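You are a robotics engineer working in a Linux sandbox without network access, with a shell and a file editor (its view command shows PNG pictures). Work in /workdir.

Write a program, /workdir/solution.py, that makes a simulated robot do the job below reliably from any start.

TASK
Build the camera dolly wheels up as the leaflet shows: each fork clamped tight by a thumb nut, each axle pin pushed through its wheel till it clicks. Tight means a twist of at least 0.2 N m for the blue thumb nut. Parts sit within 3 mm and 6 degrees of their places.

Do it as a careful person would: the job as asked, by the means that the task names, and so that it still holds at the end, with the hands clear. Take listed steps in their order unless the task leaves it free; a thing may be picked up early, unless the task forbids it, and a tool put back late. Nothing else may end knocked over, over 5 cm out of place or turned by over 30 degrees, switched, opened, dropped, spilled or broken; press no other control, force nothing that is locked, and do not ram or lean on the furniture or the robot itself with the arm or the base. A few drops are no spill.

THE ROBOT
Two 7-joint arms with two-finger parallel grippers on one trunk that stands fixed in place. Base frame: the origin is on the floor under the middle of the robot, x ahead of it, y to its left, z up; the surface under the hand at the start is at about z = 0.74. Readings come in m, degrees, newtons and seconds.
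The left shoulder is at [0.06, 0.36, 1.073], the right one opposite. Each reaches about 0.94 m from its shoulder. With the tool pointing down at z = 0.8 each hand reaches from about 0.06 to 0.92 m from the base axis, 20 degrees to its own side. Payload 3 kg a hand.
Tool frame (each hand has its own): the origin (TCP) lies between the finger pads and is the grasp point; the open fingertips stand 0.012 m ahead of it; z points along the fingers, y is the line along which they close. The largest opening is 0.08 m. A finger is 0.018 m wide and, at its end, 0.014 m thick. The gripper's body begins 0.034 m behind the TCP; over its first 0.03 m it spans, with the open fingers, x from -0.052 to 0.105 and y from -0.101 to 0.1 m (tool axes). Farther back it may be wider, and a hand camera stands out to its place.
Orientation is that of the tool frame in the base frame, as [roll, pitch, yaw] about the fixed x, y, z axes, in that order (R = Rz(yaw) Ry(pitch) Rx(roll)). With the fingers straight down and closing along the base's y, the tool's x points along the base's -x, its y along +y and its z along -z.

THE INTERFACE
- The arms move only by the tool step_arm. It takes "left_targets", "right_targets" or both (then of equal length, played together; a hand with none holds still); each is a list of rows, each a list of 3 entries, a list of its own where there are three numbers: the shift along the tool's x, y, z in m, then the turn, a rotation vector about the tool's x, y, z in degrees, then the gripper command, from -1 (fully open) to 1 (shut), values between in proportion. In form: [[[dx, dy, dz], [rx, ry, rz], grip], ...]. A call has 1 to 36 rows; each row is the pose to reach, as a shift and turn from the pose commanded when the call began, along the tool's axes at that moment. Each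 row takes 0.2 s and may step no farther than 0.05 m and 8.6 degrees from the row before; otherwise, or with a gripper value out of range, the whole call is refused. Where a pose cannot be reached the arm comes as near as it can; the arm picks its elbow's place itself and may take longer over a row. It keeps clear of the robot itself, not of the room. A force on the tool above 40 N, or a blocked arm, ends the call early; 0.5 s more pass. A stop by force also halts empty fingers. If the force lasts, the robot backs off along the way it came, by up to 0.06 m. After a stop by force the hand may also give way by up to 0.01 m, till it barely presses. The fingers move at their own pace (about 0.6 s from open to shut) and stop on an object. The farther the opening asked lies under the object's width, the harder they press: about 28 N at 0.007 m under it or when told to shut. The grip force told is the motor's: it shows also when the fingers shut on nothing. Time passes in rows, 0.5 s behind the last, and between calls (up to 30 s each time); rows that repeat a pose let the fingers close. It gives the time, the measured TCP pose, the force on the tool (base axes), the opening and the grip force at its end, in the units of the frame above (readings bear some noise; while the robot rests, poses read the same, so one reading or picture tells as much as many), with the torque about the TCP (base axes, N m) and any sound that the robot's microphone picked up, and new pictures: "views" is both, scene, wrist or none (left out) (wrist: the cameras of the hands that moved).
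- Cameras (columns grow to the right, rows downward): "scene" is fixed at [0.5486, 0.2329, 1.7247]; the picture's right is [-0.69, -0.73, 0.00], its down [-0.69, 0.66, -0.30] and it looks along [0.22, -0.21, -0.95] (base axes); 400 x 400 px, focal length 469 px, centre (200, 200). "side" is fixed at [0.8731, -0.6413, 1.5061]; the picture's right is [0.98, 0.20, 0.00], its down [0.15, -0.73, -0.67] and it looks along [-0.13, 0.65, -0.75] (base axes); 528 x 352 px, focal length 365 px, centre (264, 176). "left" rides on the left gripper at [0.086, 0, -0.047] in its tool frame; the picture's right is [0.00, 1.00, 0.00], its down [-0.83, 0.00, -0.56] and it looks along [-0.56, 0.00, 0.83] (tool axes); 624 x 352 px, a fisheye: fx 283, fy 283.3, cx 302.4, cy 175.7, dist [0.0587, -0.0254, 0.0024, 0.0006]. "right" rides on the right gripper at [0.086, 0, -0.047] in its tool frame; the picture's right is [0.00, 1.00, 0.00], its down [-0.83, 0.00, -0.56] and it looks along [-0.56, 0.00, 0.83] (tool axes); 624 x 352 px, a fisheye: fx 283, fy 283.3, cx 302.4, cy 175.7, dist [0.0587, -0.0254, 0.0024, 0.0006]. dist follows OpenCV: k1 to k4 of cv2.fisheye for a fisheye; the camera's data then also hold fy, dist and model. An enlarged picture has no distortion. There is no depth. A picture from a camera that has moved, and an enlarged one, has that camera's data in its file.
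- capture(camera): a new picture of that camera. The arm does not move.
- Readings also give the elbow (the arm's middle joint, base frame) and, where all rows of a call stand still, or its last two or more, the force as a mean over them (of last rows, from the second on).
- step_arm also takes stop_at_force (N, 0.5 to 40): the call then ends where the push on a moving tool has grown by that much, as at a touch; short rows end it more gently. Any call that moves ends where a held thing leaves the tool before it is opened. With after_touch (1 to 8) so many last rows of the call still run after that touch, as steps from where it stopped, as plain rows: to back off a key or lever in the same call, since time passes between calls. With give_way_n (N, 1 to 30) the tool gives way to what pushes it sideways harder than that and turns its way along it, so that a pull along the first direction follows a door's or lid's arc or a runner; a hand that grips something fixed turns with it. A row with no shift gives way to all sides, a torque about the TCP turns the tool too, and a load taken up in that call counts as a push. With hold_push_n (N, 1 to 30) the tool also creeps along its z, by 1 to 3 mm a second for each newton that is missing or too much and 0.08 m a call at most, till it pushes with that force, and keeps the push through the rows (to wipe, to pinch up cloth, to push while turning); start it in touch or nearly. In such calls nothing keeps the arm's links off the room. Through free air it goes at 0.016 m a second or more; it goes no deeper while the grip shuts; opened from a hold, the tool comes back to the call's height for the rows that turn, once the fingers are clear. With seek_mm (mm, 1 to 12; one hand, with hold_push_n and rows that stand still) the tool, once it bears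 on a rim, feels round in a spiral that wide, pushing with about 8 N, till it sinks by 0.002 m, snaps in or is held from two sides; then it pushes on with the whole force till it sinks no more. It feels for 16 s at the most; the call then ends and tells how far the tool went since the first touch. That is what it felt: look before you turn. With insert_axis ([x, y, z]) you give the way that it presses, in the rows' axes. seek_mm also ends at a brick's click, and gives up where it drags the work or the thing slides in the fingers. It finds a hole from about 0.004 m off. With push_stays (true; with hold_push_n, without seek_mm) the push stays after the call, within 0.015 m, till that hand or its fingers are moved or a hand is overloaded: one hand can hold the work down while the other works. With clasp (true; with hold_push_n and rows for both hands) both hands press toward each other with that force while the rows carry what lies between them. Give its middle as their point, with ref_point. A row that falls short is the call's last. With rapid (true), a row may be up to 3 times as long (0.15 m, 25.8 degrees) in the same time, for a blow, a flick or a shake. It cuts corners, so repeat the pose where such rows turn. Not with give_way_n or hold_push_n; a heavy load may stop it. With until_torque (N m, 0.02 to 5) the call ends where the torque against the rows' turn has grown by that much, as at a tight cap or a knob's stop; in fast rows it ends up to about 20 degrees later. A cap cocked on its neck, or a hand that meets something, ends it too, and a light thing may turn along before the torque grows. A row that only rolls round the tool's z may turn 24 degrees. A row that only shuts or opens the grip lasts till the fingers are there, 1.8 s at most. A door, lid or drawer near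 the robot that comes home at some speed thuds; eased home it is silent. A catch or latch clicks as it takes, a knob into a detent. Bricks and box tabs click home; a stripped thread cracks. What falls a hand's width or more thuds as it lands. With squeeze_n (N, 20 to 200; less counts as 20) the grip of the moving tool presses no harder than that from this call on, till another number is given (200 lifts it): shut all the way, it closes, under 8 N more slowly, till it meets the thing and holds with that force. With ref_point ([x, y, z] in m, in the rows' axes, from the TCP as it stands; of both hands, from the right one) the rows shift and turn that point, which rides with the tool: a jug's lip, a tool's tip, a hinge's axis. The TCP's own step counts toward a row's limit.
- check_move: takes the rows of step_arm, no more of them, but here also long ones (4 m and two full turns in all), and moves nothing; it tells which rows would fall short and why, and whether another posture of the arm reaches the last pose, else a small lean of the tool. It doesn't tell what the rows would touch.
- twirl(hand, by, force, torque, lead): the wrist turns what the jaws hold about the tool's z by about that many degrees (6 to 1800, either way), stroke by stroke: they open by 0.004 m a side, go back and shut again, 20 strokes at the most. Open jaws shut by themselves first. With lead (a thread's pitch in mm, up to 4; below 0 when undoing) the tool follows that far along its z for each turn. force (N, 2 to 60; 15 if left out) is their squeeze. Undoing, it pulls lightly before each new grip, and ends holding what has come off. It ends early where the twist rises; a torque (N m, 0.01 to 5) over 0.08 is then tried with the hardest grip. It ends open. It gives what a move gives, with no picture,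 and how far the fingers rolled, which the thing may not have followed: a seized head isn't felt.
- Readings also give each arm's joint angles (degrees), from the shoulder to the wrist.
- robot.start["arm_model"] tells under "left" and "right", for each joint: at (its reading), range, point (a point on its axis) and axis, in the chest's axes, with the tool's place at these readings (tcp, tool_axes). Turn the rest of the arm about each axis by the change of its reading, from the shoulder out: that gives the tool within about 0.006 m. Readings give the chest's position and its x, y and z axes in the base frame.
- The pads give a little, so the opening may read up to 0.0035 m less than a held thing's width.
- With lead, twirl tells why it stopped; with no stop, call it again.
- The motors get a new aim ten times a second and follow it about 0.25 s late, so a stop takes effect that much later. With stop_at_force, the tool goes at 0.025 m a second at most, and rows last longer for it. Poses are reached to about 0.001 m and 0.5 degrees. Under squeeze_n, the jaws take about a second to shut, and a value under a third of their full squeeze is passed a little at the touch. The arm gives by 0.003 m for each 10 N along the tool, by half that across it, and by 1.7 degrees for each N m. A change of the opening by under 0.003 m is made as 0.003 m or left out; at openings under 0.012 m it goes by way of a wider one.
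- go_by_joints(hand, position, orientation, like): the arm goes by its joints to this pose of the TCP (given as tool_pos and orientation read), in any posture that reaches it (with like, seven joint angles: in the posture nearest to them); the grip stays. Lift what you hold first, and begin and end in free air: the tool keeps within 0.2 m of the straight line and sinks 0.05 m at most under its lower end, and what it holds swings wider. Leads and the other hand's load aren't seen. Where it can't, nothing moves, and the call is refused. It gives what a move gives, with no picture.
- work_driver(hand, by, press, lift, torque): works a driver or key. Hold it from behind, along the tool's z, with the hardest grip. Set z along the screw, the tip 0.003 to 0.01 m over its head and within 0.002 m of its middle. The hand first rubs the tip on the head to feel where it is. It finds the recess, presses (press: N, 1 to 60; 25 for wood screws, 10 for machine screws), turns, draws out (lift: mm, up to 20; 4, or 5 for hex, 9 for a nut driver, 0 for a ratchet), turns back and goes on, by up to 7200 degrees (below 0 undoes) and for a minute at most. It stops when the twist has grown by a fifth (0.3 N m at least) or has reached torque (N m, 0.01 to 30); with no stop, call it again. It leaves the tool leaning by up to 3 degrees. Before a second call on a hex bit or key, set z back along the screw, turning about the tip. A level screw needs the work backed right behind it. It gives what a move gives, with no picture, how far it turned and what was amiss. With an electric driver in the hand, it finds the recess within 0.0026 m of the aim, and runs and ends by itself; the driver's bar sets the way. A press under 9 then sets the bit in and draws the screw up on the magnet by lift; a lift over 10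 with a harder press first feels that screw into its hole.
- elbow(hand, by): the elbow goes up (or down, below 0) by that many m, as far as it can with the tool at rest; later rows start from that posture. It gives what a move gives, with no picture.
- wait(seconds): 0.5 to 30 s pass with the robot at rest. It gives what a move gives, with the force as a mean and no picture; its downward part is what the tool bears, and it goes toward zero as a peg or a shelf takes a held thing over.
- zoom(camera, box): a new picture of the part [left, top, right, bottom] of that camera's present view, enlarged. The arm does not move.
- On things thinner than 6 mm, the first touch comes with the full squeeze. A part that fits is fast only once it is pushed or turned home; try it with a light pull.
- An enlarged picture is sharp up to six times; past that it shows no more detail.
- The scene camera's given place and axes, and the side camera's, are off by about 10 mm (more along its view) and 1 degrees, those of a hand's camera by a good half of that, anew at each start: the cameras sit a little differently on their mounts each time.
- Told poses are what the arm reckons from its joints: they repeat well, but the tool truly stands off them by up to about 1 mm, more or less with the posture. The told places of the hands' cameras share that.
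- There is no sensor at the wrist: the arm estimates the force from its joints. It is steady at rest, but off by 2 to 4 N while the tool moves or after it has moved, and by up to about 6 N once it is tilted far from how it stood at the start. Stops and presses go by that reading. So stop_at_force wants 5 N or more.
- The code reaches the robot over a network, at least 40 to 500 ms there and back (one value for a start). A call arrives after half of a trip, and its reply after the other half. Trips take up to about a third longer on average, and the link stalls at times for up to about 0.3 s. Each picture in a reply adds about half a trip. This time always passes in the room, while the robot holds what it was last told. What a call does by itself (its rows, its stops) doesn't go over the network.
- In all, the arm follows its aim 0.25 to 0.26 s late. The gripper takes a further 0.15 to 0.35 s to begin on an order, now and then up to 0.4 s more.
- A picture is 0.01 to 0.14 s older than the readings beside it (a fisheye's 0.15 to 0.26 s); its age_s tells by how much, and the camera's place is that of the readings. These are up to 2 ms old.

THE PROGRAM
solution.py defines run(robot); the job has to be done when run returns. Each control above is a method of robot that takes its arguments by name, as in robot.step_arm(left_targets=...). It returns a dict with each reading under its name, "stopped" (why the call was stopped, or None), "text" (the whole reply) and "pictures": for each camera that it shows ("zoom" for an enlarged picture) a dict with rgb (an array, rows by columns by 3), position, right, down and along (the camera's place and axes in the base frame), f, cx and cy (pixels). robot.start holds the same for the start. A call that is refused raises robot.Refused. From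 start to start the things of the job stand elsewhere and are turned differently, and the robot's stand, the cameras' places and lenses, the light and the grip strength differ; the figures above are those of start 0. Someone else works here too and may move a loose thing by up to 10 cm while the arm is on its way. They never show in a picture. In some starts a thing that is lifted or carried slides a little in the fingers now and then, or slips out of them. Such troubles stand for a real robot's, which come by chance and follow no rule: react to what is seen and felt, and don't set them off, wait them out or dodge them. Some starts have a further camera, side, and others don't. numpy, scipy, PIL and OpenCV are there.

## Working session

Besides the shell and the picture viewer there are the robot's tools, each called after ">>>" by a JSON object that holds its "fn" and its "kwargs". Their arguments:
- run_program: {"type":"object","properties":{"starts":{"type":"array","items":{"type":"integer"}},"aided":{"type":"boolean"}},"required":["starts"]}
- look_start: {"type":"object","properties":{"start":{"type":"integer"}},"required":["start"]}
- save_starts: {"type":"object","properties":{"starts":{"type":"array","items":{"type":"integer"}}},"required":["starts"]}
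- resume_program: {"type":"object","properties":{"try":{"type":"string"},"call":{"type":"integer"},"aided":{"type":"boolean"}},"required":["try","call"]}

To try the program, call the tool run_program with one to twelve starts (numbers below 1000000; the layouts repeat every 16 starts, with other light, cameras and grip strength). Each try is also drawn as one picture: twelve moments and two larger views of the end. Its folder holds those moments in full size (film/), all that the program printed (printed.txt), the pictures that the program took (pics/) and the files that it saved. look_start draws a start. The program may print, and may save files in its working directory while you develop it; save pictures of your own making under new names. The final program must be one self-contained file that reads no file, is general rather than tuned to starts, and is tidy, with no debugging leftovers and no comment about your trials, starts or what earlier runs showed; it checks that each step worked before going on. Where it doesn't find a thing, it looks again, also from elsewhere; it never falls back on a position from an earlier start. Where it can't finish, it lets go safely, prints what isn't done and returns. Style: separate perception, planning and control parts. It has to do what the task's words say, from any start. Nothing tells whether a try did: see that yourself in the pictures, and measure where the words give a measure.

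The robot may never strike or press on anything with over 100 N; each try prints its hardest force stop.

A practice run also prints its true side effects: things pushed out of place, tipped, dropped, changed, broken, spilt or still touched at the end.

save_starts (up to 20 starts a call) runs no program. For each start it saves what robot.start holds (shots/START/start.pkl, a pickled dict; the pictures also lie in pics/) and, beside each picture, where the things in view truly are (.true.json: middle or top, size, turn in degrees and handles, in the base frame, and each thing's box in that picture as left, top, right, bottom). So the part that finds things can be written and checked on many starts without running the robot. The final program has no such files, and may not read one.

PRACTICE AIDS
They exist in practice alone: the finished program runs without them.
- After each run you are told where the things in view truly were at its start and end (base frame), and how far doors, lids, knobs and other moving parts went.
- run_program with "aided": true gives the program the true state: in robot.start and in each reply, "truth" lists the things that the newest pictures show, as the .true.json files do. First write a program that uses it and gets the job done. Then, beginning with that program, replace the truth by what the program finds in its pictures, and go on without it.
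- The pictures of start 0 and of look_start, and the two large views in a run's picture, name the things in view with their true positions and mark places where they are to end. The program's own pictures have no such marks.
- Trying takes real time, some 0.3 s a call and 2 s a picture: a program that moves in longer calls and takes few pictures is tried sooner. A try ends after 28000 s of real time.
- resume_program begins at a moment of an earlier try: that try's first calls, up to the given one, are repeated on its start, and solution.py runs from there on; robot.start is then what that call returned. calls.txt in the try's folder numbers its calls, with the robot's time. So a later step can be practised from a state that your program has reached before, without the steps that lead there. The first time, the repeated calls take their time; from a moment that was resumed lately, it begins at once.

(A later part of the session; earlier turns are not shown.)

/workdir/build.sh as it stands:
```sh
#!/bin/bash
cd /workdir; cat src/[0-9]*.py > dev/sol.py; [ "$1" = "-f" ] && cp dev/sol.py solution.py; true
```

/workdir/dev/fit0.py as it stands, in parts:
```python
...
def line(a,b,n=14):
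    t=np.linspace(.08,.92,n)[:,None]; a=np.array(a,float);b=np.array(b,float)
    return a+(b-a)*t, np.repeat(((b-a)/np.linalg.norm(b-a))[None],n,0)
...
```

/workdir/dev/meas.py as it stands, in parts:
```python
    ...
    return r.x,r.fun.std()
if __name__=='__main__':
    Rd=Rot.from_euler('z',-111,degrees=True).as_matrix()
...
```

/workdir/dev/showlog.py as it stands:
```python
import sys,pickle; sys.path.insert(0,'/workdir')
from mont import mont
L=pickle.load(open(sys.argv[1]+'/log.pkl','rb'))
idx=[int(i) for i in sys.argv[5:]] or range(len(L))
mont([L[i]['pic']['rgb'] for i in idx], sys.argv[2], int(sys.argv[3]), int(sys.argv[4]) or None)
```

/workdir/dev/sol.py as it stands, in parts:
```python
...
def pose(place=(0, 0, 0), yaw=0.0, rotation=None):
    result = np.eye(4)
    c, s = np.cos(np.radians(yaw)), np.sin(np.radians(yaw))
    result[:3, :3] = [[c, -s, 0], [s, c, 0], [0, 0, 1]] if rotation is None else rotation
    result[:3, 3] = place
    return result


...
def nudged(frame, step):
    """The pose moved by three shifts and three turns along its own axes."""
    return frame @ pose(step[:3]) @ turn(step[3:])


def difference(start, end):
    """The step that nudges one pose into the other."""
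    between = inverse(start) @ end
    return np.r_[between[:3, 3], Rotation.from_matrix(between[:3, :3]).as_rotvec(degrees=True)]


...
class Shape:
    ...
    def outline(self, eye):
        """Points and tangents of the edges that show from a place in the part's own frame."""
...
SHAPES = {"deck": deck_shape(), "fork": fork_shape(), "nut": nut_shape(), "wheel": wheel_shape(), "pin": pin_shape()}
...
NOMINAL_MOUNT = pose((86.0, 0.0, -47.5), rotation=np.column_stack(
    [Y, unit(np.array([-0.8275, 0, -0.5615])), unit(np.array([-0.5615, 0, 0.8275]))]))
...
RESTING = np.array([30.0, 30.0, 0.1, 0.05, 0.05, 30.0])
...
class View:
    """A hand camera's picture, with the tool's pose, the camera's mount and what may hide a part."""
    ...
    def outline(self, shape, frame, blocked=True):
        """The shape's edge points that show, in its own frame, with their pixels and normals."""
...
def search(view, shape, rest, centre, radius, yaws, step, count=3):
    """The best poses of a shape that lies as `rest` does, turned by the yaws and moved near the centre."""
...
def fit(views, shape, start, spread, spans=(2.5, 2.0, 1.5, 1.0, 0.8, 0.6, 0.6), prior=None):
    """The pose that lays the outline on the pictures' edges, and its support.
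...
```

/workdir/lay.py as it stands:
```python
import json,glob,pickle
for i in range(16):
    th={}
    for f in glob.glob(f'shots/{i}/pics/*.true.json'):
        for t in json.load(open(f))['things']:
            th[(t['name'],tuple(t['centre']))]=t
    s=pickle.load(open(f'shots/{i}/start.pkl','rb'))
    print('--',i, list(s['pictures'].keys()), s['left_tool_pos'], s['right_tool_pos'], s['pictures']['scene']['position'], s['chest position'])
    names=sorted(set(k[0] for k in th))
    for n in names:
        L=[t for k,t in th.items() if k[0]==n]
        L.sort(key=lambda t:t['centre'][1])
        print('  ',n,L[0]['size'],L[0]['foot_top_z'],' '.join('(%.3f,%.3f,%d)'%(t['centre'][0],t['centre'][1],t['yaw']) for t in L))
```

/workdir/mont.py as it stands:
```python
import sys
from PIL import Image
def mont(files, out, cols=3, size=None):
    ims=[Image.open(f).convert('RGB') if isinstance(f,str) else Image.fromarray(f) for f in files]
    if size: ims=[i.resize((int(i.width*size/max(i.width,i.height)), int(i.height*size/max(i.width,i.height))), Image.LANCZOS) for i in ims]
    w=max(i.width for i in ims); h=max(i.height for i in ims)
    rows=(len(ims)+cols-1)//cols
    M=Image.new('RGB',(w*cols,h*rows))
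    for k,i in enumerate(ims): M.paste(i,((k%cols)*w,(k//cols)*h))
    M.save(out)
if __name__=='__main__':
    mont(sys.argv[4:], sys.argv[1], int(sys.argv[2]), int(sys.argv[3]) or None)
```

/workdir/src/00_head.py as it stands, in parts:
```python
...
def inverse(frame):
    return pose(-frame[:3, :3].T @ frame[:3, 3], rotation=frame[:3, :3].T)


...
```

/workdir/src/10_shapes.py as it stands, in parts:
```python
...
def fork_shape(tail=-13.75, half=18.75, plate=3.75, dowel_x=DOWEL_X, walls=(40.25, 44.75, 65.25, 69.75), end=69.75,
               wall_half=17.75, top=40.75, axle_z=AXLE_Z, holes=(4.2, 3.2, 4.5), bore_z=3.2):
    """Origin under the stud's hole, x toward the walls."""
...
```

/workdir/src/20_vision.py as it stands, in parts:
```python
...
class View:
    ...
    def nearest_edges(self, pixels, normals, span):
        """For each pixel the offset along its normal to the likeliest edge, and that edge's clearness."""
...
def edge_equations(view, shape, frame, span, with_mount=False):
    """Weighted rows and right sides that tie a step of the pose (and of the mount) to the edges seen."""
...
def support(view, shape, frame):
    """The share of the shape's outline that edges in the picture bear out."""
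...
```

```bash
cd /workdir && python3 dev/showlog.py runs/014_start0 m1.png 6 300 $(seq 0 32) && ls runs/014_start0 && head -c 2500 runs/014_start0/printed.txt && python3 lay.py | head -40
```

```text
calls.txt
film
film.png
log.pkl
pics
printed.txt
solution.py
   zoom [211.  51. 417. 257.] 775.9 273.7 382.5 (624, 624, 3)
   zoom [239. 141. 357. 259.] 1442.9 335.7 186.4 (624, 624, 3)
   zoom [192.  94. 374. 276.] 900.5 382.2 277.8 (624, 624, 3)
   zoom [233. 145. 343. 255.] 1550.1 395.3 177.8 (624, 624, 3)
   zoom [148. 101. 342. 295.] 795.9 507.9 238.1 (624, 624, 3)
   zoom [240.  67. 380. 207.] 1186.6 276.6 487.6 (624, 624, 3)
   zoom [257. 117. 359. 219.] 1695.0 283.0 359.5 (624, 624, 3)
   zoom [190. 107. 344. 261.] 1071.1 463.5 280.7 (624, 624, 3)
   zoom [202.  74. 408. 280.] 792.2 303.3 310.9 (624, 624, 3)
   zoom [255. 112. 343. 200.] 1964.4 335.9 452.2 (624, 624, 3)
   zoom [243. 103. 343. 203.] 1715.8 371.6 454.8 (624, 624, 3)
   zoom [251. 136. 321. 206.] 2327.8 457.9 359.7 (624, 624, 3)
   zoom [255. 119. 349. 213.] 1845.0 321.3 384.0 (624, 624, 3)
   zoom [238. 107. 354. 223.] 1479.5 346.9 370.7 (624, 624, 3)
   zoom [222.  95. 354. 227.] 1283.8 387.0 383.3 (624, 624, 3)
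   zoom [235. 113. 333. 211.] 1754.6 437.3 406.7 (624, 624, 3)
   zoom [219. 119. 335. 235.] 1468.7 450.3 310.2 (624, 624, 3)
   zoom [220. 105. 336. 221.] 1467.1 451.4 387.2 (624, 624, 3)
   zoom [240. 121. 356. 237.] 1484.3 336.0 293.9 (624, 624, 3)
   zoom [241. 103. 351. 213.] 1557.1 354.6 419.7 (624, 624, 3)
   zoom [246. 113. 350. 217.] 1658.8 338.5 383.0 (624, 624, 3)
   zoom [253. 126. 343. 216.] 1929.1 349.7 351.9 (624, 624, 3)
   zoom [231. 114. 329. 212.] 1752.4 456.3 394.1 (624, 624, 3)
   zoom [186.  80. 374. 268.] 864.8 393.7 317.8 (624, 624, 3)
   zoom [212. 104. 352. 244.] 1204.1 409.7 324.2 (624, 624, 3)
   zoom [198.  74. 386. 262.] 874.0 348.7 339.2 (624, 624, 3)
   zoom [210. 104. 350. 244.] 1203.0 414.2 324.4 (624, 624, 3)
   zoom [196.  70. 384. 258.] 871.3 355.6 353.3 (624, 624, 3)
   zoom [171.  53. 411. 293.] 652.0 347.6 319.7 (624, 624, 3)
   zoom [177.  43. 417. 283.] 650.2 327.5 351.5 (624, 624, 3)
   zoom [167.  56. 407. 296.] 649.0 358.9 311.0 (624, 624, 3)
   zoom [169.  43. 409. 283.] 648.4 353.8 351.8 (624, 624, 3)
   zoom [194.  73. 388. 267.] 842.9 351.2 335.0 (624, 624, 3)
   zoom [195.  73. 385. 263.] 861.6 358.9 342.4 (624, 624, 3)
   zoom [192.  73. 382. 263.] 859.5 369.2 338.9 (624, 624, 3)
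   zoom [196.  55. 386. 245.] 850.1 355.3 401.1 (624, 624, 3)
   zoom [196.  55. 386. 245.] 850.1 355.3 401.1 (624, 624, 3)
   zoom [194.  60. 384. 250.] 854.2 358.9 384.2 (624, 624, 3)
   zoom [194.  33. 384. 223.] 829.4 362.6 475.4 (624, 624, 3)
   zoom [193.  34. 383. 224.] 829.4 362.6 475.4 (624, 624, 3)-- 0 ['scene', 'right', 'left', 'side'] [0.5055, 0.1711, 0.9924] [0.5885, -0.225, 1.0575] [0.5486 0.2329 1.7247] [-0.0, 0.0001, 1.0729]
   axle pin [0.015, 0.015, 0.054] [0.748, 0.763] (0.774,-0.358,-124) (0.775,0.221,-125) (0.813,0.239,-125)
   blue thumb nut [0.026, 0.026, 0.016] [0.74, 0.756] (0.653,-0.375,-97) (0.666,-0.294,-106) (0.699,0.160,-117) (0.687,0.239,-118)
   dolly deck [0.25, 0.18, 0.021] [0.74, 0.761] (0.801,-0.048,-111)
   dolly wheel [0.05, 0.05, 0.018] [0.746, 0.796] (0.881,-0.326,-153) (0.858,-0.282,-153) (0.886,0.244,-153) (0.864,0.289,-153)
   wheel fork [0.041, 0.038, 0.084] [0.74, 0.782] (0.624,-0.210,-105) (0.605,-0.089,-111) (0.615,0.029,96) (0.620,0.159,80)
-- 1 ['scene', 'right', 'left', 'side'] [0.542, 0.2678, 1.0512] [0.4968, -0.2261, 1.0331] [ 0.453  -0.2529  1.7563] [-0.0001, 0.0, 1.0731]
   axle pin [0.015, 0.015, 0.054] [0.748, 0.763] (0.800,-0.324,-150) (0.727,0.254,-145) (0.768,0.258,-145)
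   blue thumb nut [0.026, 0.026, 0.016] [0.74, 0.756] (0.701,-0.389,-98) (0.733,-0.283,-68) (0.594,0.208,-120) (0.661,0.280,-76)
   dolly deck [0.25, 0.18, 0.021] [0.74, 0.761] (0.766,-0.017,-87)
   dolly wheel [0.05, 0.05, 0.018] [0.746, 0.796] (0.910,-0.343,-180) (0.909,-0.293,-180) (0.839,0.238,-172) (0.834,0.288,-172)
   wheel fork [0.041, 0.038, 0.084] [0.74, 0.782] (0.628,-0.217,-78) (0.593,-0.107,-89) (0.597,0.012,92) (0.622,0.127,79)
-- 2 ['scene', 'right', 'left', 'side'] [0.6584, 0.2286, 1.036] [0.6074, -0.2426, 1.047] [ 0.8949 -0.0887  1.7969] [-0.0001, -0.0001, 1.0731]
   axle pin [0.015, 0.015, 0.054] [0.748, 0.763] (0.811,-0.307,-153) (0.793,0.257,-160) (0.752,0.263,-160)
   blue thumb nut [0.026, 0.026, 0.016] [0.74, 0.756] (0.680,-0.345,-91) (0.606,-0.303,-119) (0.676,0.159,-80) (0.606,0.245,-93)
   dolly deck [0.25, 0.18, 0.021] [0.74, 0.761] (0.782,-0.019,-89)
   dolly wheel [0.05, 0.05, 0.018] [0.746, 0.796] (0.921,-0.332,177) (0.922,-0.282,177) (0.856,0.218,172) (0.864,0.267,172)
   wheel fork [0.041, 0.038, 0.084] [0.74, 0.782] (0.645,-0.219,-82) (0.646,-0.065,-78) (0.604,0.044,98) (0.618,0.153,85)
-- 3 ['scene', 'right', 'left', 'side'] [0.5108, 0.2228, 0.9837] [0.4902, -0.2145, 1.0432] [0.5546 0.0138 1.7487] [-0.0, 0.0001, 1.0729]
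   axle pin [0.015, 0.015, 0.054] [0.748, 0.763] (0.744,-0.291,-172) (0.848,0.221,-164) (0.807,0.231,-164)
   blue thumb nut [0.026, 0.026, 0.016] [0.74, 0.756] (0.635,-0.362,-98) (0.605,-0.289,-120) (0.697,0.160,-85) (0.721,0.287,-72)
   dolly deck [0.25, 0.18, 0.021] [0.74, 0.761] (0.787,-0.020,-76)
   dolly wheel [0.05, 0.05, 0.018] [0.746, 0.796] (0.839,-0.350,159) (0.857,-0.303,159) (0.908,0.178,168) (0.919,0.227,168)
   wheel fork [0.041, 0.038, 0.084] [0.74, 0.782] (0.632,-0.208,-88) (0.615,-0.099,-80) (0.604,0.033,88) (0.618,0.162,98)
-- 4 ['scene', 'right', 'left', 'side'] [0.5826, 0.2069, 1.0723] [0.4508, -0.7342, 0.9847] [ 0.3069 -0.2733  1.9043] [0.0001, 0.0001, 1.0728]
   axle pin [0.015, 0.015, 0.054] [0.748, 0.763] (0.764,-0.324,-153) (0.746,0.204,-137) (0.787,0.214,-137)
   blue thumb nut [0.026, 0.026, 0.016] [0.74, 0.756] (0.708,-0.395,-97) (0.704,-0.302,-101) (0.627,0.227,-77) (0.644,0.291,-64)
   dolly deck [0.25, 0.18, 0.021] [0.74, 0.761] (0.809,-0.071,-94)
   dolly wheel [0.05, 0.05, 0.018] [0.746, 0.796] (0.873,-0.349,177) (0.875,-0.299,177) (0.859,0.202,-165) (0.848,0.251,-165)
   wheel fork [0.041, 0.038, 0.084] [0.74, 0.782] (0.641,-0.207,-117) (0.670,-0.088,-95) (0.634,0.027,82) (0.649,0.143,63)
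-- 5 ['scene', 'right', 'left', 'side'] [0.4648, 0.2562, 0.9859] [0.6397, -0.2258, 1.0114] [ 0.8453 -0.0224  1.777 ] [0.0, 0.0001, 1.0729]
   axle pin [0.015, 0.015, 0.054] [0.748, 0.763] (0.762,-0.296,-113) (0.815,0.234,-171) (0.775,0.249,-171)
   blue thumb nut [0.026, 0.026, 0.016] [0.74, 0.756] (0.721,-0.400,-63) (0.672,-0.303,-91) (0.610,0.235,-117) (0.658,0.263,-100)
   dolly deck [0.25, 0.18, 0.021] [0.74, 0.761] (0.770,-0.005,-97)
   dolly wheel [0.05, 0.05, 0.018] [0.746, 0.796] (0.861,-0.244,-142) (0.829,-0.205,-142) (0.869,0.185,161) (0.886,0.231,161)
   wheel fork [0.041, 0.038, 0.084] [0.74, 0.782] (0.662,-0.229,-100) (0.620,-0.109,-89) (0.608,0.018,86) (0.618,0.142,83)
-- 6 ['scene', 'right', 'left', 'side'] [0.477, 0.2221, 1.0625] [0.5368, -0.2542, 1.0675] [0.5566 0.0035 1.8169] [0.0, -0.0, 1.073]
   axle pin [0.015, 0.015, 0.054] [0.748, 0.763] (0.737,-0.310,-145) (0.752,0.241,-138) (0.793,0.250,-138)
   blue thumb nut [0.026, 0.026, 0.016] [0.74, 0.756] (0.672,-0.343,-96) (0.623,-0.306,-108) (0.685,0.192,-87) (0.615,0.284,-92)
   dolly deck [0.25, 0.18, 0.021] [0.74, 0.761] (0.819,-0.032,-62)Exception ignored on flushing sys.stdout:
BrokenPipeError: [Errno 32] Broken pipe
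```

View /workdir/m1.png

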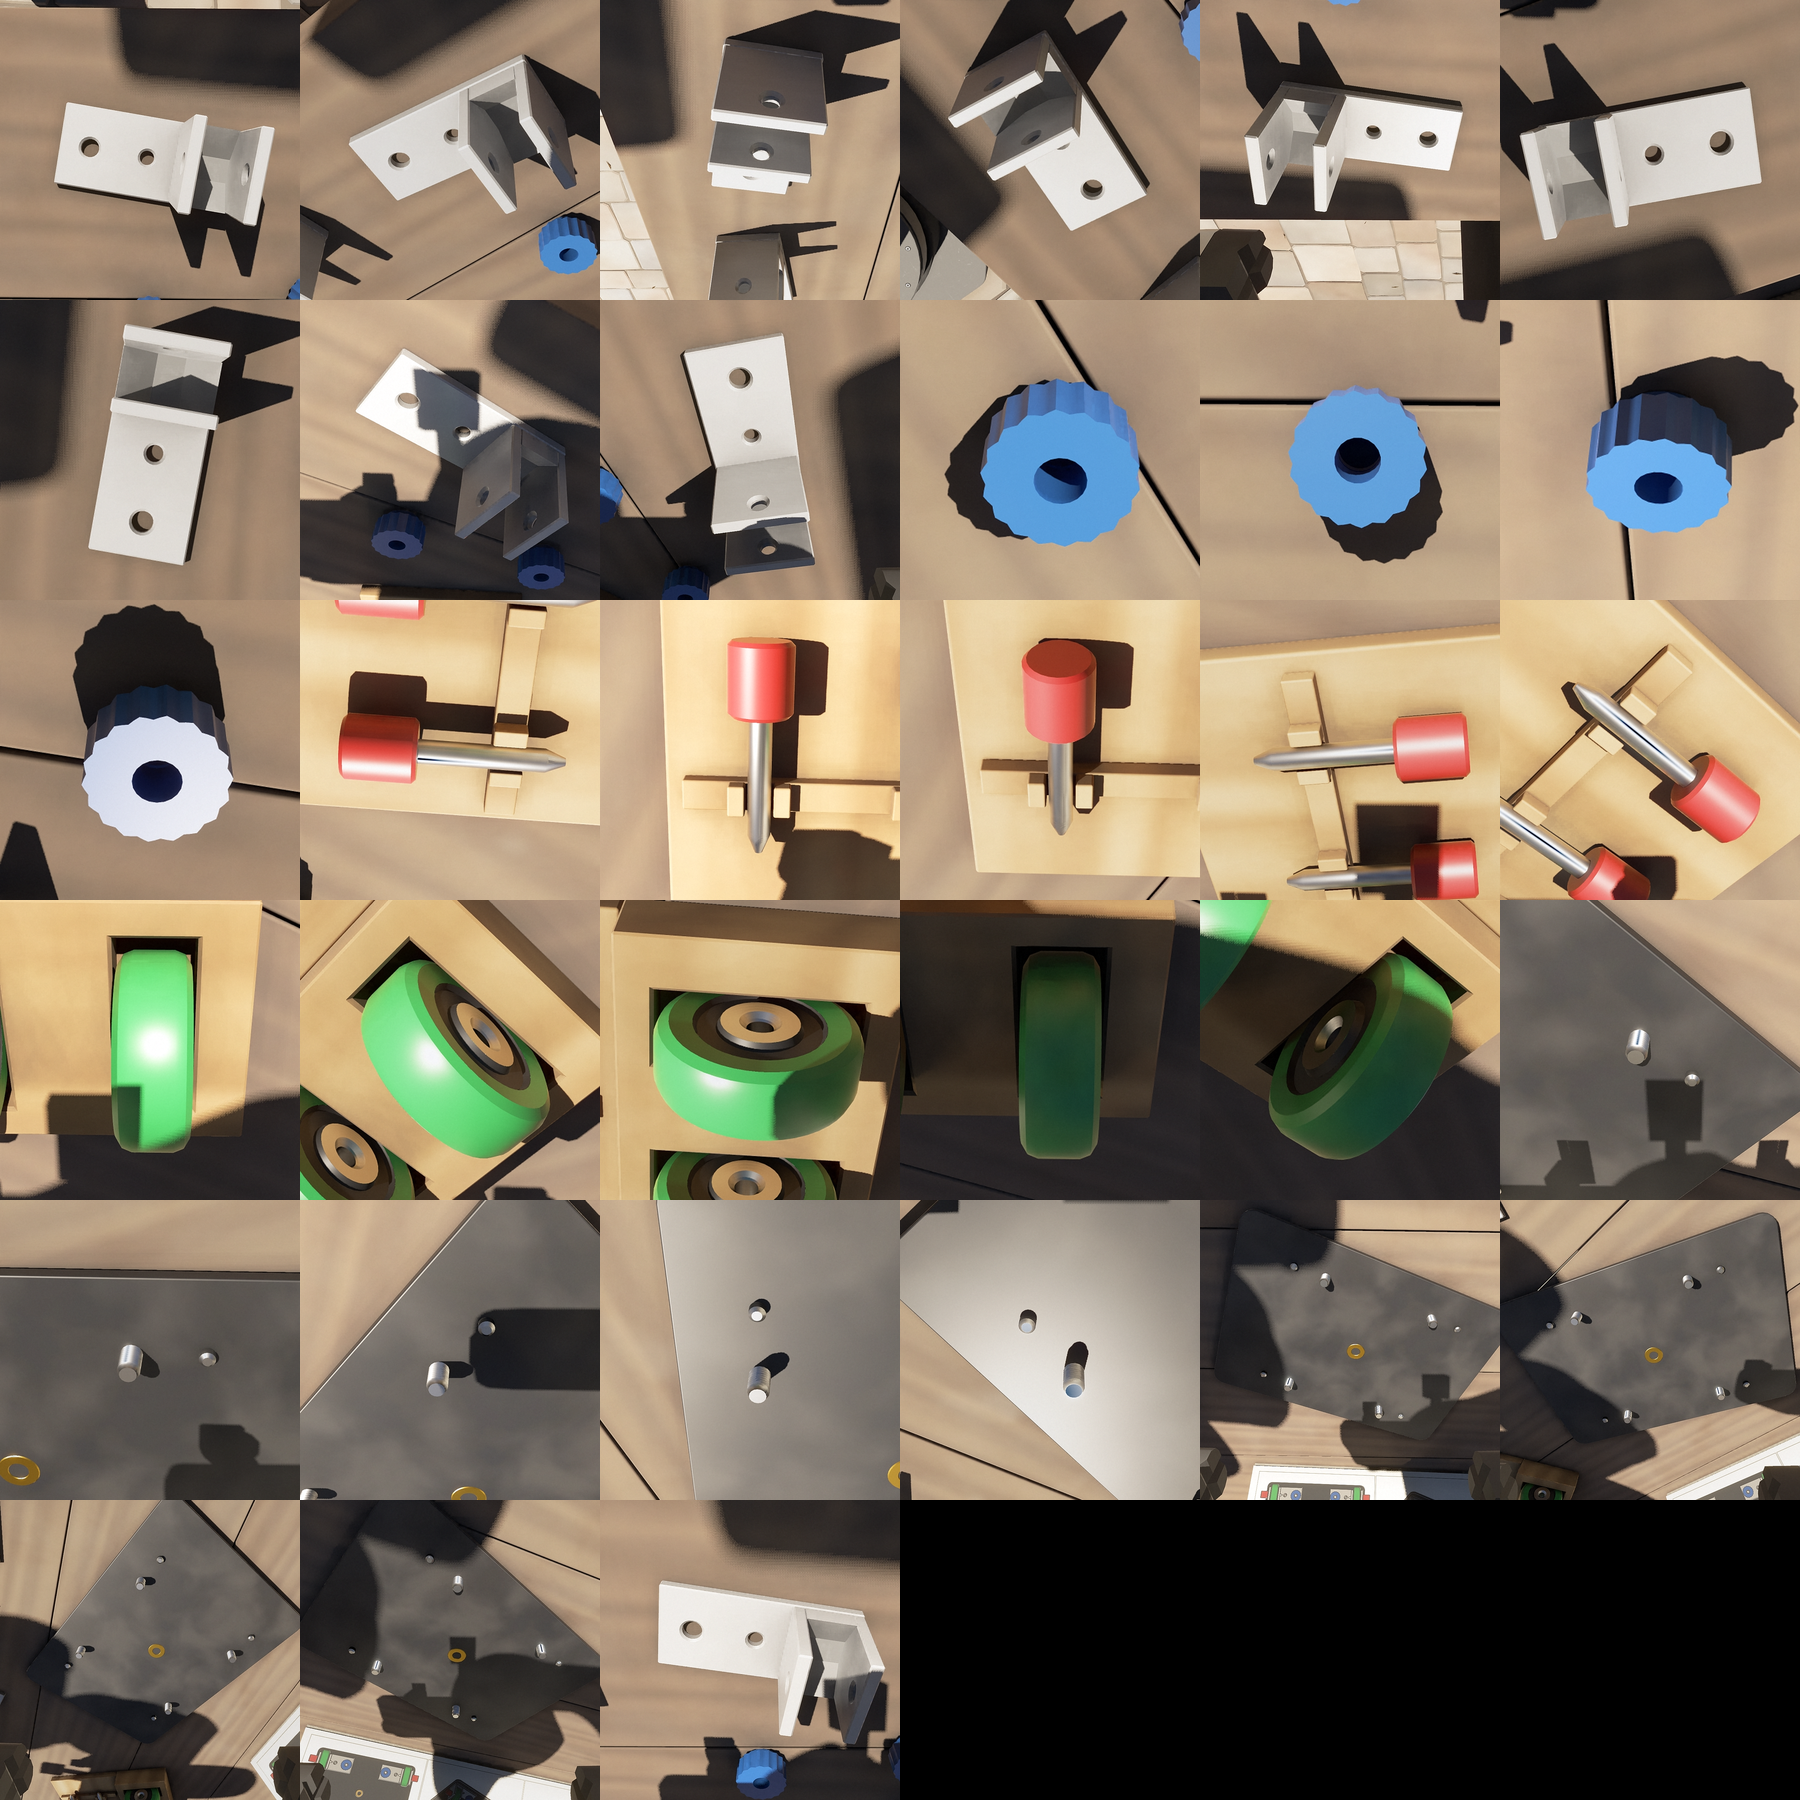

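View /workdir/start0/pics/000_side.png

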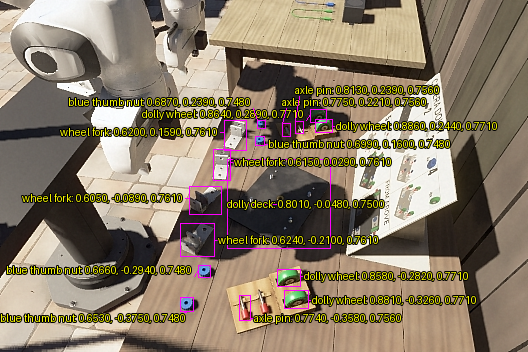

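```bash
cd /workdir && cat > dev/pv.py <<'EOF'
import sys,pickle,importlib; sys.path.insert(0,'/workdir'); sys.path.insert(0,'/workdir/dev')
import numpy as np, cv2
import sol as S
from sol import *
from mont import mont
np.set_printoptions(precision=2,suppress=True,linewidth=170)
def toolof(read,h):
    return pose(np.array(read[h+'_tool_pos'])*1000,rotation=Rotation.from_euler('xyz',read[h+'_orientation'],degrees=True).as_matrix())
def views(run,mount,idx=None):
    L=pickle.load(open('/workdir/runs/%s/log.pkl'%run,'rb'))
    return [View(e['pic'],toolof(e['read'],e['cam']),mount,e['read'][e['cam']+'_width']*1000) for k,e in enumerate(L) if idx is None or k in idx]
def draw(view,items,up=1):
    im=np.ascontiguousarray(view.rgb.copy())
    if up>1: im=cv2.resize(im,None,fx=up,fy=up,interpolation=cv2.INTER_CUBIC)
    for k,(shape,frame) in enumerate(items):
        _,px,n=view.outline(shape,frame)
        for p,m in zip(px,n):
            p=(p+0.5)*up-0.5; t=np.array([-m[1],m[0]])*3
            cv2.line(im,tuple(np.rint((p-t)*16).astype(int)),tuple(np.rint((p+t)*16).astype(int)),[(255,0,255),(0,255,255),(255,255,0)][k%3],1,cv2.LINE_AA,4)
    return im
M0=nudged(NOMINAL_MOUNT,np.array([7.3,3.4,-3.3,.11,-.26,-.34]))
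EOF
cat > dev/t1.py <<'EOF'
from pv import *
import time
V=views('014_start0',M0,range(9))
sh=SHAPES['fork']
F=pose((620,159,740),80.4)@pose((-28,0,0))
out=[]
for v in V:
    t=time.time()
    c=search(v,sh,pose((0,0,740))@pose((-28,0,0)),np.array([625,150.]),20,np.arange(0,360,8),3.0)
    t1=time.time()
    res=[fit([v],sh,f,RESTING) for f in c]
    f,s=max(res,key=lambda x:x[1])
    print(difference(F,f),[round(r[1],2) for r in res],'%.2f %.2f'%(t1-t,time.time()-t1), v.grain)
    out.append(draw(v,[(sh,f)]))
mont(out,'m1.png',3,None)
EOF
./build.sh; python3 dev/t1.py
```

```text
[ 0.39 -0.41  0.01  0.    0.    0.38] [0.66, 0.3, 0.4] 1.33 0.14 0.007288723856210709
[ 0.67 -0.63  0.   -0.    0.    0.11] [0.67, 0.43, 0.17] 1.36 0.17 0.007869284272193909
[ 0.47 -0.76  0.    0.    0.    0.02] [0.57, 0.51, 0.32] 1.37 0.14 0.007649897735565901
[ 0.16  0.19  0.    0.    0.   -0.59] [0.73, 0.41, 0.23] 1.34 0.24 0.007909465719014406
[-0.22  0.02  0.01  0.    0.    0.19] [0.75, 0.32, 0.45] 1.37 0.16 0.007343928001821041
[-0.2   0.1   0.01  0.   -0.    0.1 ] [0.8, 0.4, 0.52] 1.35 0.15 0.007463872104883194
[ 0.21  0.01  0.01 -0.   -0.    0.44] [0.84, 0.45, 0.43] 1.21 0.14 0.007328763276338577
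[ 0.7  -0.18  0.02 -0.   -0.   -0.07] [0.64, 0.22, 0.39] 1.30 0.16 0.010906054310500622
[ 0.36  0.48  0.01  0.   -0.   -0.23] [0.73, 0.36, 0.31] 1.17 0.15 0.007934805609285831
```

View /workdir/m1.png

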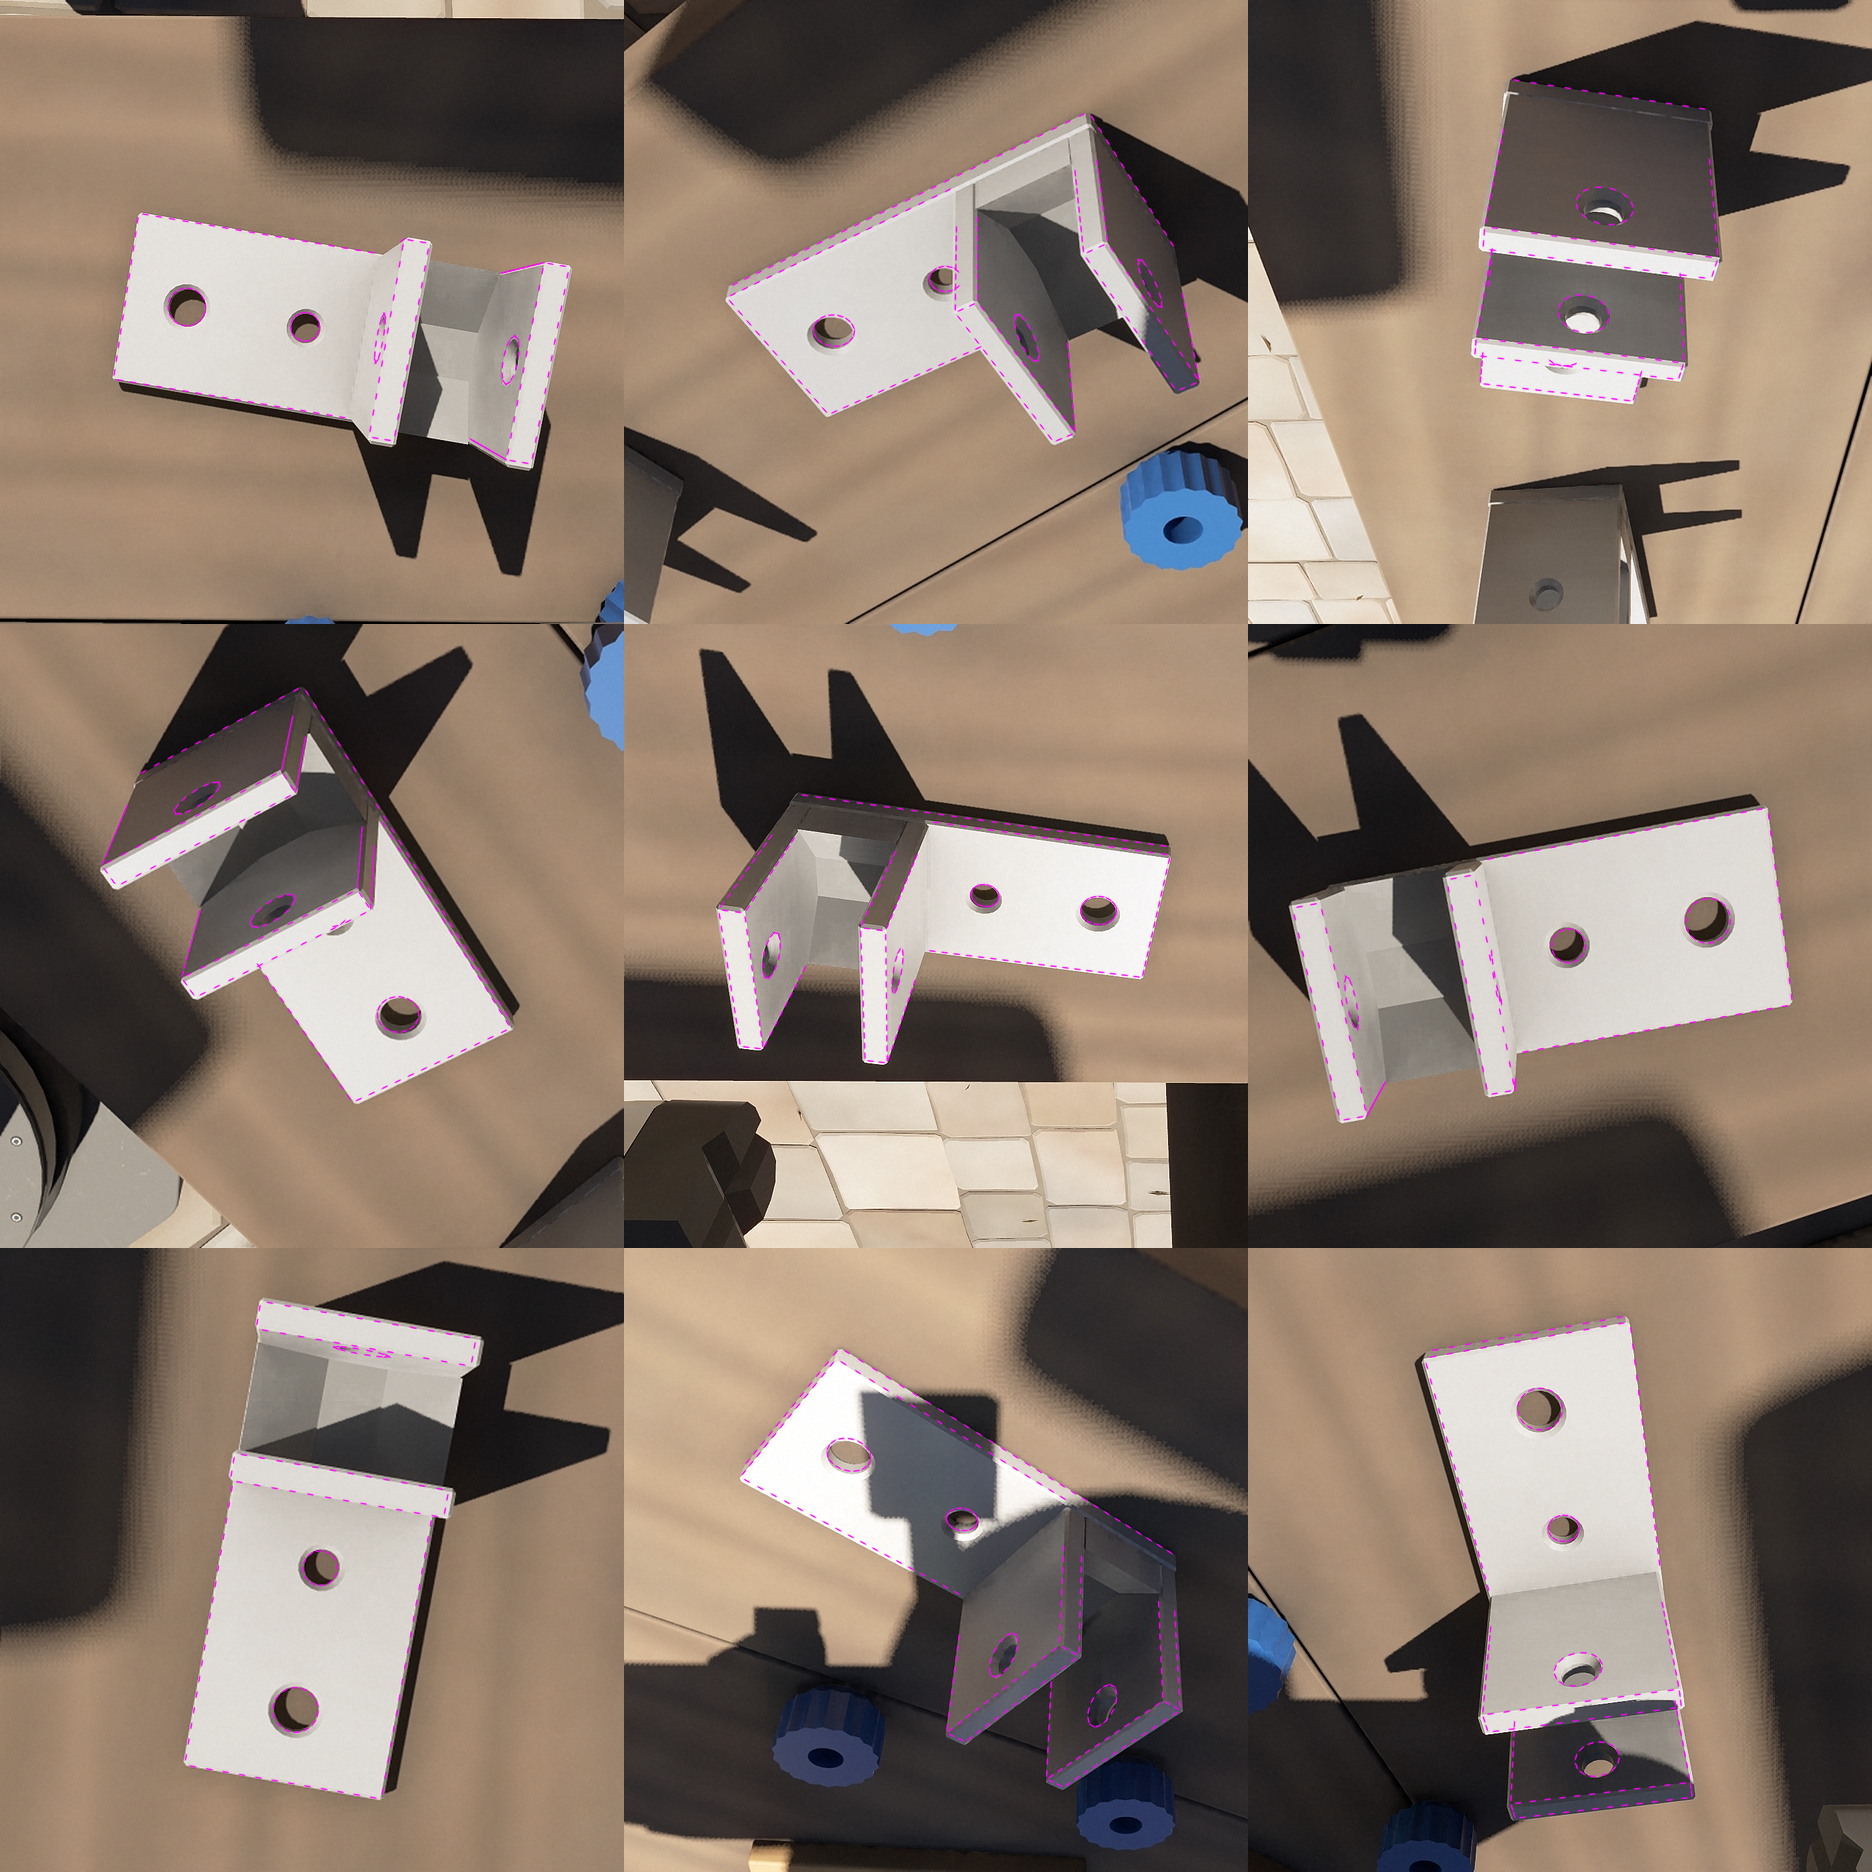

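```bash
cd /workdir && cat > dev/dims.py <<'EOF'
from pv import *
import inspect
from scipy.spatial import cKDTree
def flat(kw):
    names=[];v=[]
    for k,x in kw.items():
        for i,y in enumerate(np.atleast_1d(x)): names.append((k,i)); v.append(float(y))
    return names,np.array(v)
def unflat(kw,v):
    o={};i=0
    for k,x in kw.items():
        n=np.size(x); o[k]=tuple(v[i:i+n]) if np.ndim(x) else v[i]; i+=n
    return o
def bundle(V,maker,F,kw,spread,sd=0.7,mount_sd=None,tool_sd=(.3,.3,.3,.08,.08,.08),spans=(1.5,1,.8,.6,.5,.5,.5),fixed=()):
    names,p0=flat(kw); p=p0.copy(); M=V[0].mount; M00=M; F0=F; T0=[v.tool.copy() for v in V]; n=len(V); k=len(p)
    psd=np.array([1e-3 if nm in fixed or nm[0] in fixed else sd for nm in names])
    for span in spans:
        sh=maker(**unflat(kw,p)); shs=[maker(**unflat(kw,p+0.02*np.eye(k)[j])) for j in range(k)]
        A=[];b=[]
        for i,v in enumerate(V):
            v.mount=M; v.blockers=[]
            rows,side=edge_equations(v,sh,F,span,True)
            pts,px,nm=v.outline(sh,F)
            scale=v.scale(F[:3,3]); sp=max(span*scale,1.5); off,cl=v.nearest_edges(px,nm,sp)
            w=np.sqrt(cl/(1+(off/(.4*sp))**2)**2)/max(.6*scale,1.5)
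            Jp=np.zeros((len(px),k))
            for j,s2 in enumerate(shs):
                p2,px2,_=v.outline(s2,F); d,ix=cKDTree(p2).query(pts)
                Jp[:,j]=np.where(d<.06,((px2[ix]-px)*nm).sum(1)/.02,0)*w
            R=np.zeros((len(px),12+k+6*n)); R[:,:12]=rows; R[:,12:12+k]=Jp
            # tool step -> mount step (adjoint)
            Ad=np.stack([difference(M,inverse(v.tool)@nudged(v.tool,.01*e)@M)/.01 for e in np.eye(6)],1)
            R[:,12+k+6*i:18+k+6*i]=rows[:,6:]@Ad
            A.append(R);b.append(side)
        sds=np.r_[spread,MOUNT_SPREAD if mount_sd is None else mount_sd,psd,np.tile(tool_sd,n)]
        pri=np.r_[difference(F,F0),difference(M,M00),p0-p,np.concatenate([difference(v.tool,t) for v,t in zip(V,T0)])]
        A=np.vstack(A+[np.diag(1/sds)]); b=np.concatenate(b+[pri/sds])
        x=np.linalg.lstsq(A,b,rcond=None)[0]
        F=nudged(F,x[:6]); M=nudged(M,x[6:12]); p=p+x[12:12+k]
        for i,v in enumerate(V): v.tool=nudged(v.tool,x[12+k+6*i:18+k+6*i]); v.mount=M
    C=np.sqrt(np.diag(np.linalg.inv(A.T@A)))
    for nm,a,c,s in zip(names,p0,p,C[12:]): print('  %-14s %7.2f -> %7.2f +- %.2f'%(nm[0]+str(nm[1]),a,c,s))
    print('F',difference(F0,F),C[:6]); print('M',difference(NOMINAL_MOUNT,M),C[6:12])
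    for v,t in zip(V,T0): print('   tool',difference(t,v.tool),'%.2f'%support(v,maker(**unflat(kw,p)),F))
    return unflat(kw,p),F,M
def defaults(maker): return {k:x.default for k,x in inspect.signature(maker).parameters.items()}
if __name__=='__main__':
    V=views('014_start0',M0,range(9))
    F=pose((620,159,740),80.4)@pose((-28,0,0))
    kw,F,M=bundle(V,fork_shape,F,defaults(fork_shape),np.array([3,3,.3,.02,.02,2]))
    mont([draw(v,[(fork_shape(**kw),F)]) for v in V],'m1.png',3,None)
    pickle.dump(M,open('dev/M0.pkl','wb'))
EOF
time python3 dev/dims.py
```

```text
  tail0           -13.75 ->  -13.97 +- 0.34
  half0            18.75 ->   19.05 +- 0.06
  plate0            3.75 ->    4.03 +- 0.15
  dowel_x0         27.00 ->   27.00 +- 0.70
  walls0           40.25 ->   39.97 +- 0.29
  walls1           44.75 ->   45.08 +- 0.29
  walls2           65.25 ->   64.92 +- 0.29
  walls3           69.75 ->   70.03 +- 0.30
  end0             69.75 ->   69.99 +- 0.31
  wall_half0       17.75 ->   17.98 +- 0.08
  top0             40.75 ->   40.49 +- 0.21
  axle_z0          32.00 ->   32.08 +- 0.22
  holes0            4.20 ->    4.20 +- 0.70
  holes1            3.20 ->    3.20 +- 0.70
  holes2            4.50 ->    4.50 +- 0.09
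  bore_z0           3.20 ->    3.20 +- 0.70
F [ 0.35 -0.31  0.08  0.    0.    0.08] [0.31 0.17 0.26 0.02 0.02 0.19]
M [ 6.79  3.23 -2.9   0.13 -0.2  -0.36] [0.37 0.38 0.7  0.09 0.1  0.17]
   tool [ 0.12  0.13  0.05 -0.01  0.01 -0.  ] 0.90
   tool [ 0.07  0.03 -0.01  0.01  0.   -0.01] 0.90
   tool [-0.07  0.04  0.05 -0.01  0.01  0.  ] 0.73
   tool [ 0.04 -0.06 -0.03  0.02  0.01  0.01] 0.91
   tool [ 0.03 -0.12 -0.01  0.02  0.01  0.  ] 0.93
   tool [-0.08 -0.02 -0.07 -0.01 -0.02  0.02] 0.84
   tool [-0.21  0.17 -0.03 -0.05 -0.04 -0.01] 0.88
   tool [ 0.13 -0.13  0.07  0.02  0.02  0.01] 0.86
   tool [-0.03 -0.04 -0.02  0.01  0.   -0.01] 0.89
real	0m9.574s
user	0m9.537s
sys	0m0.494s
```

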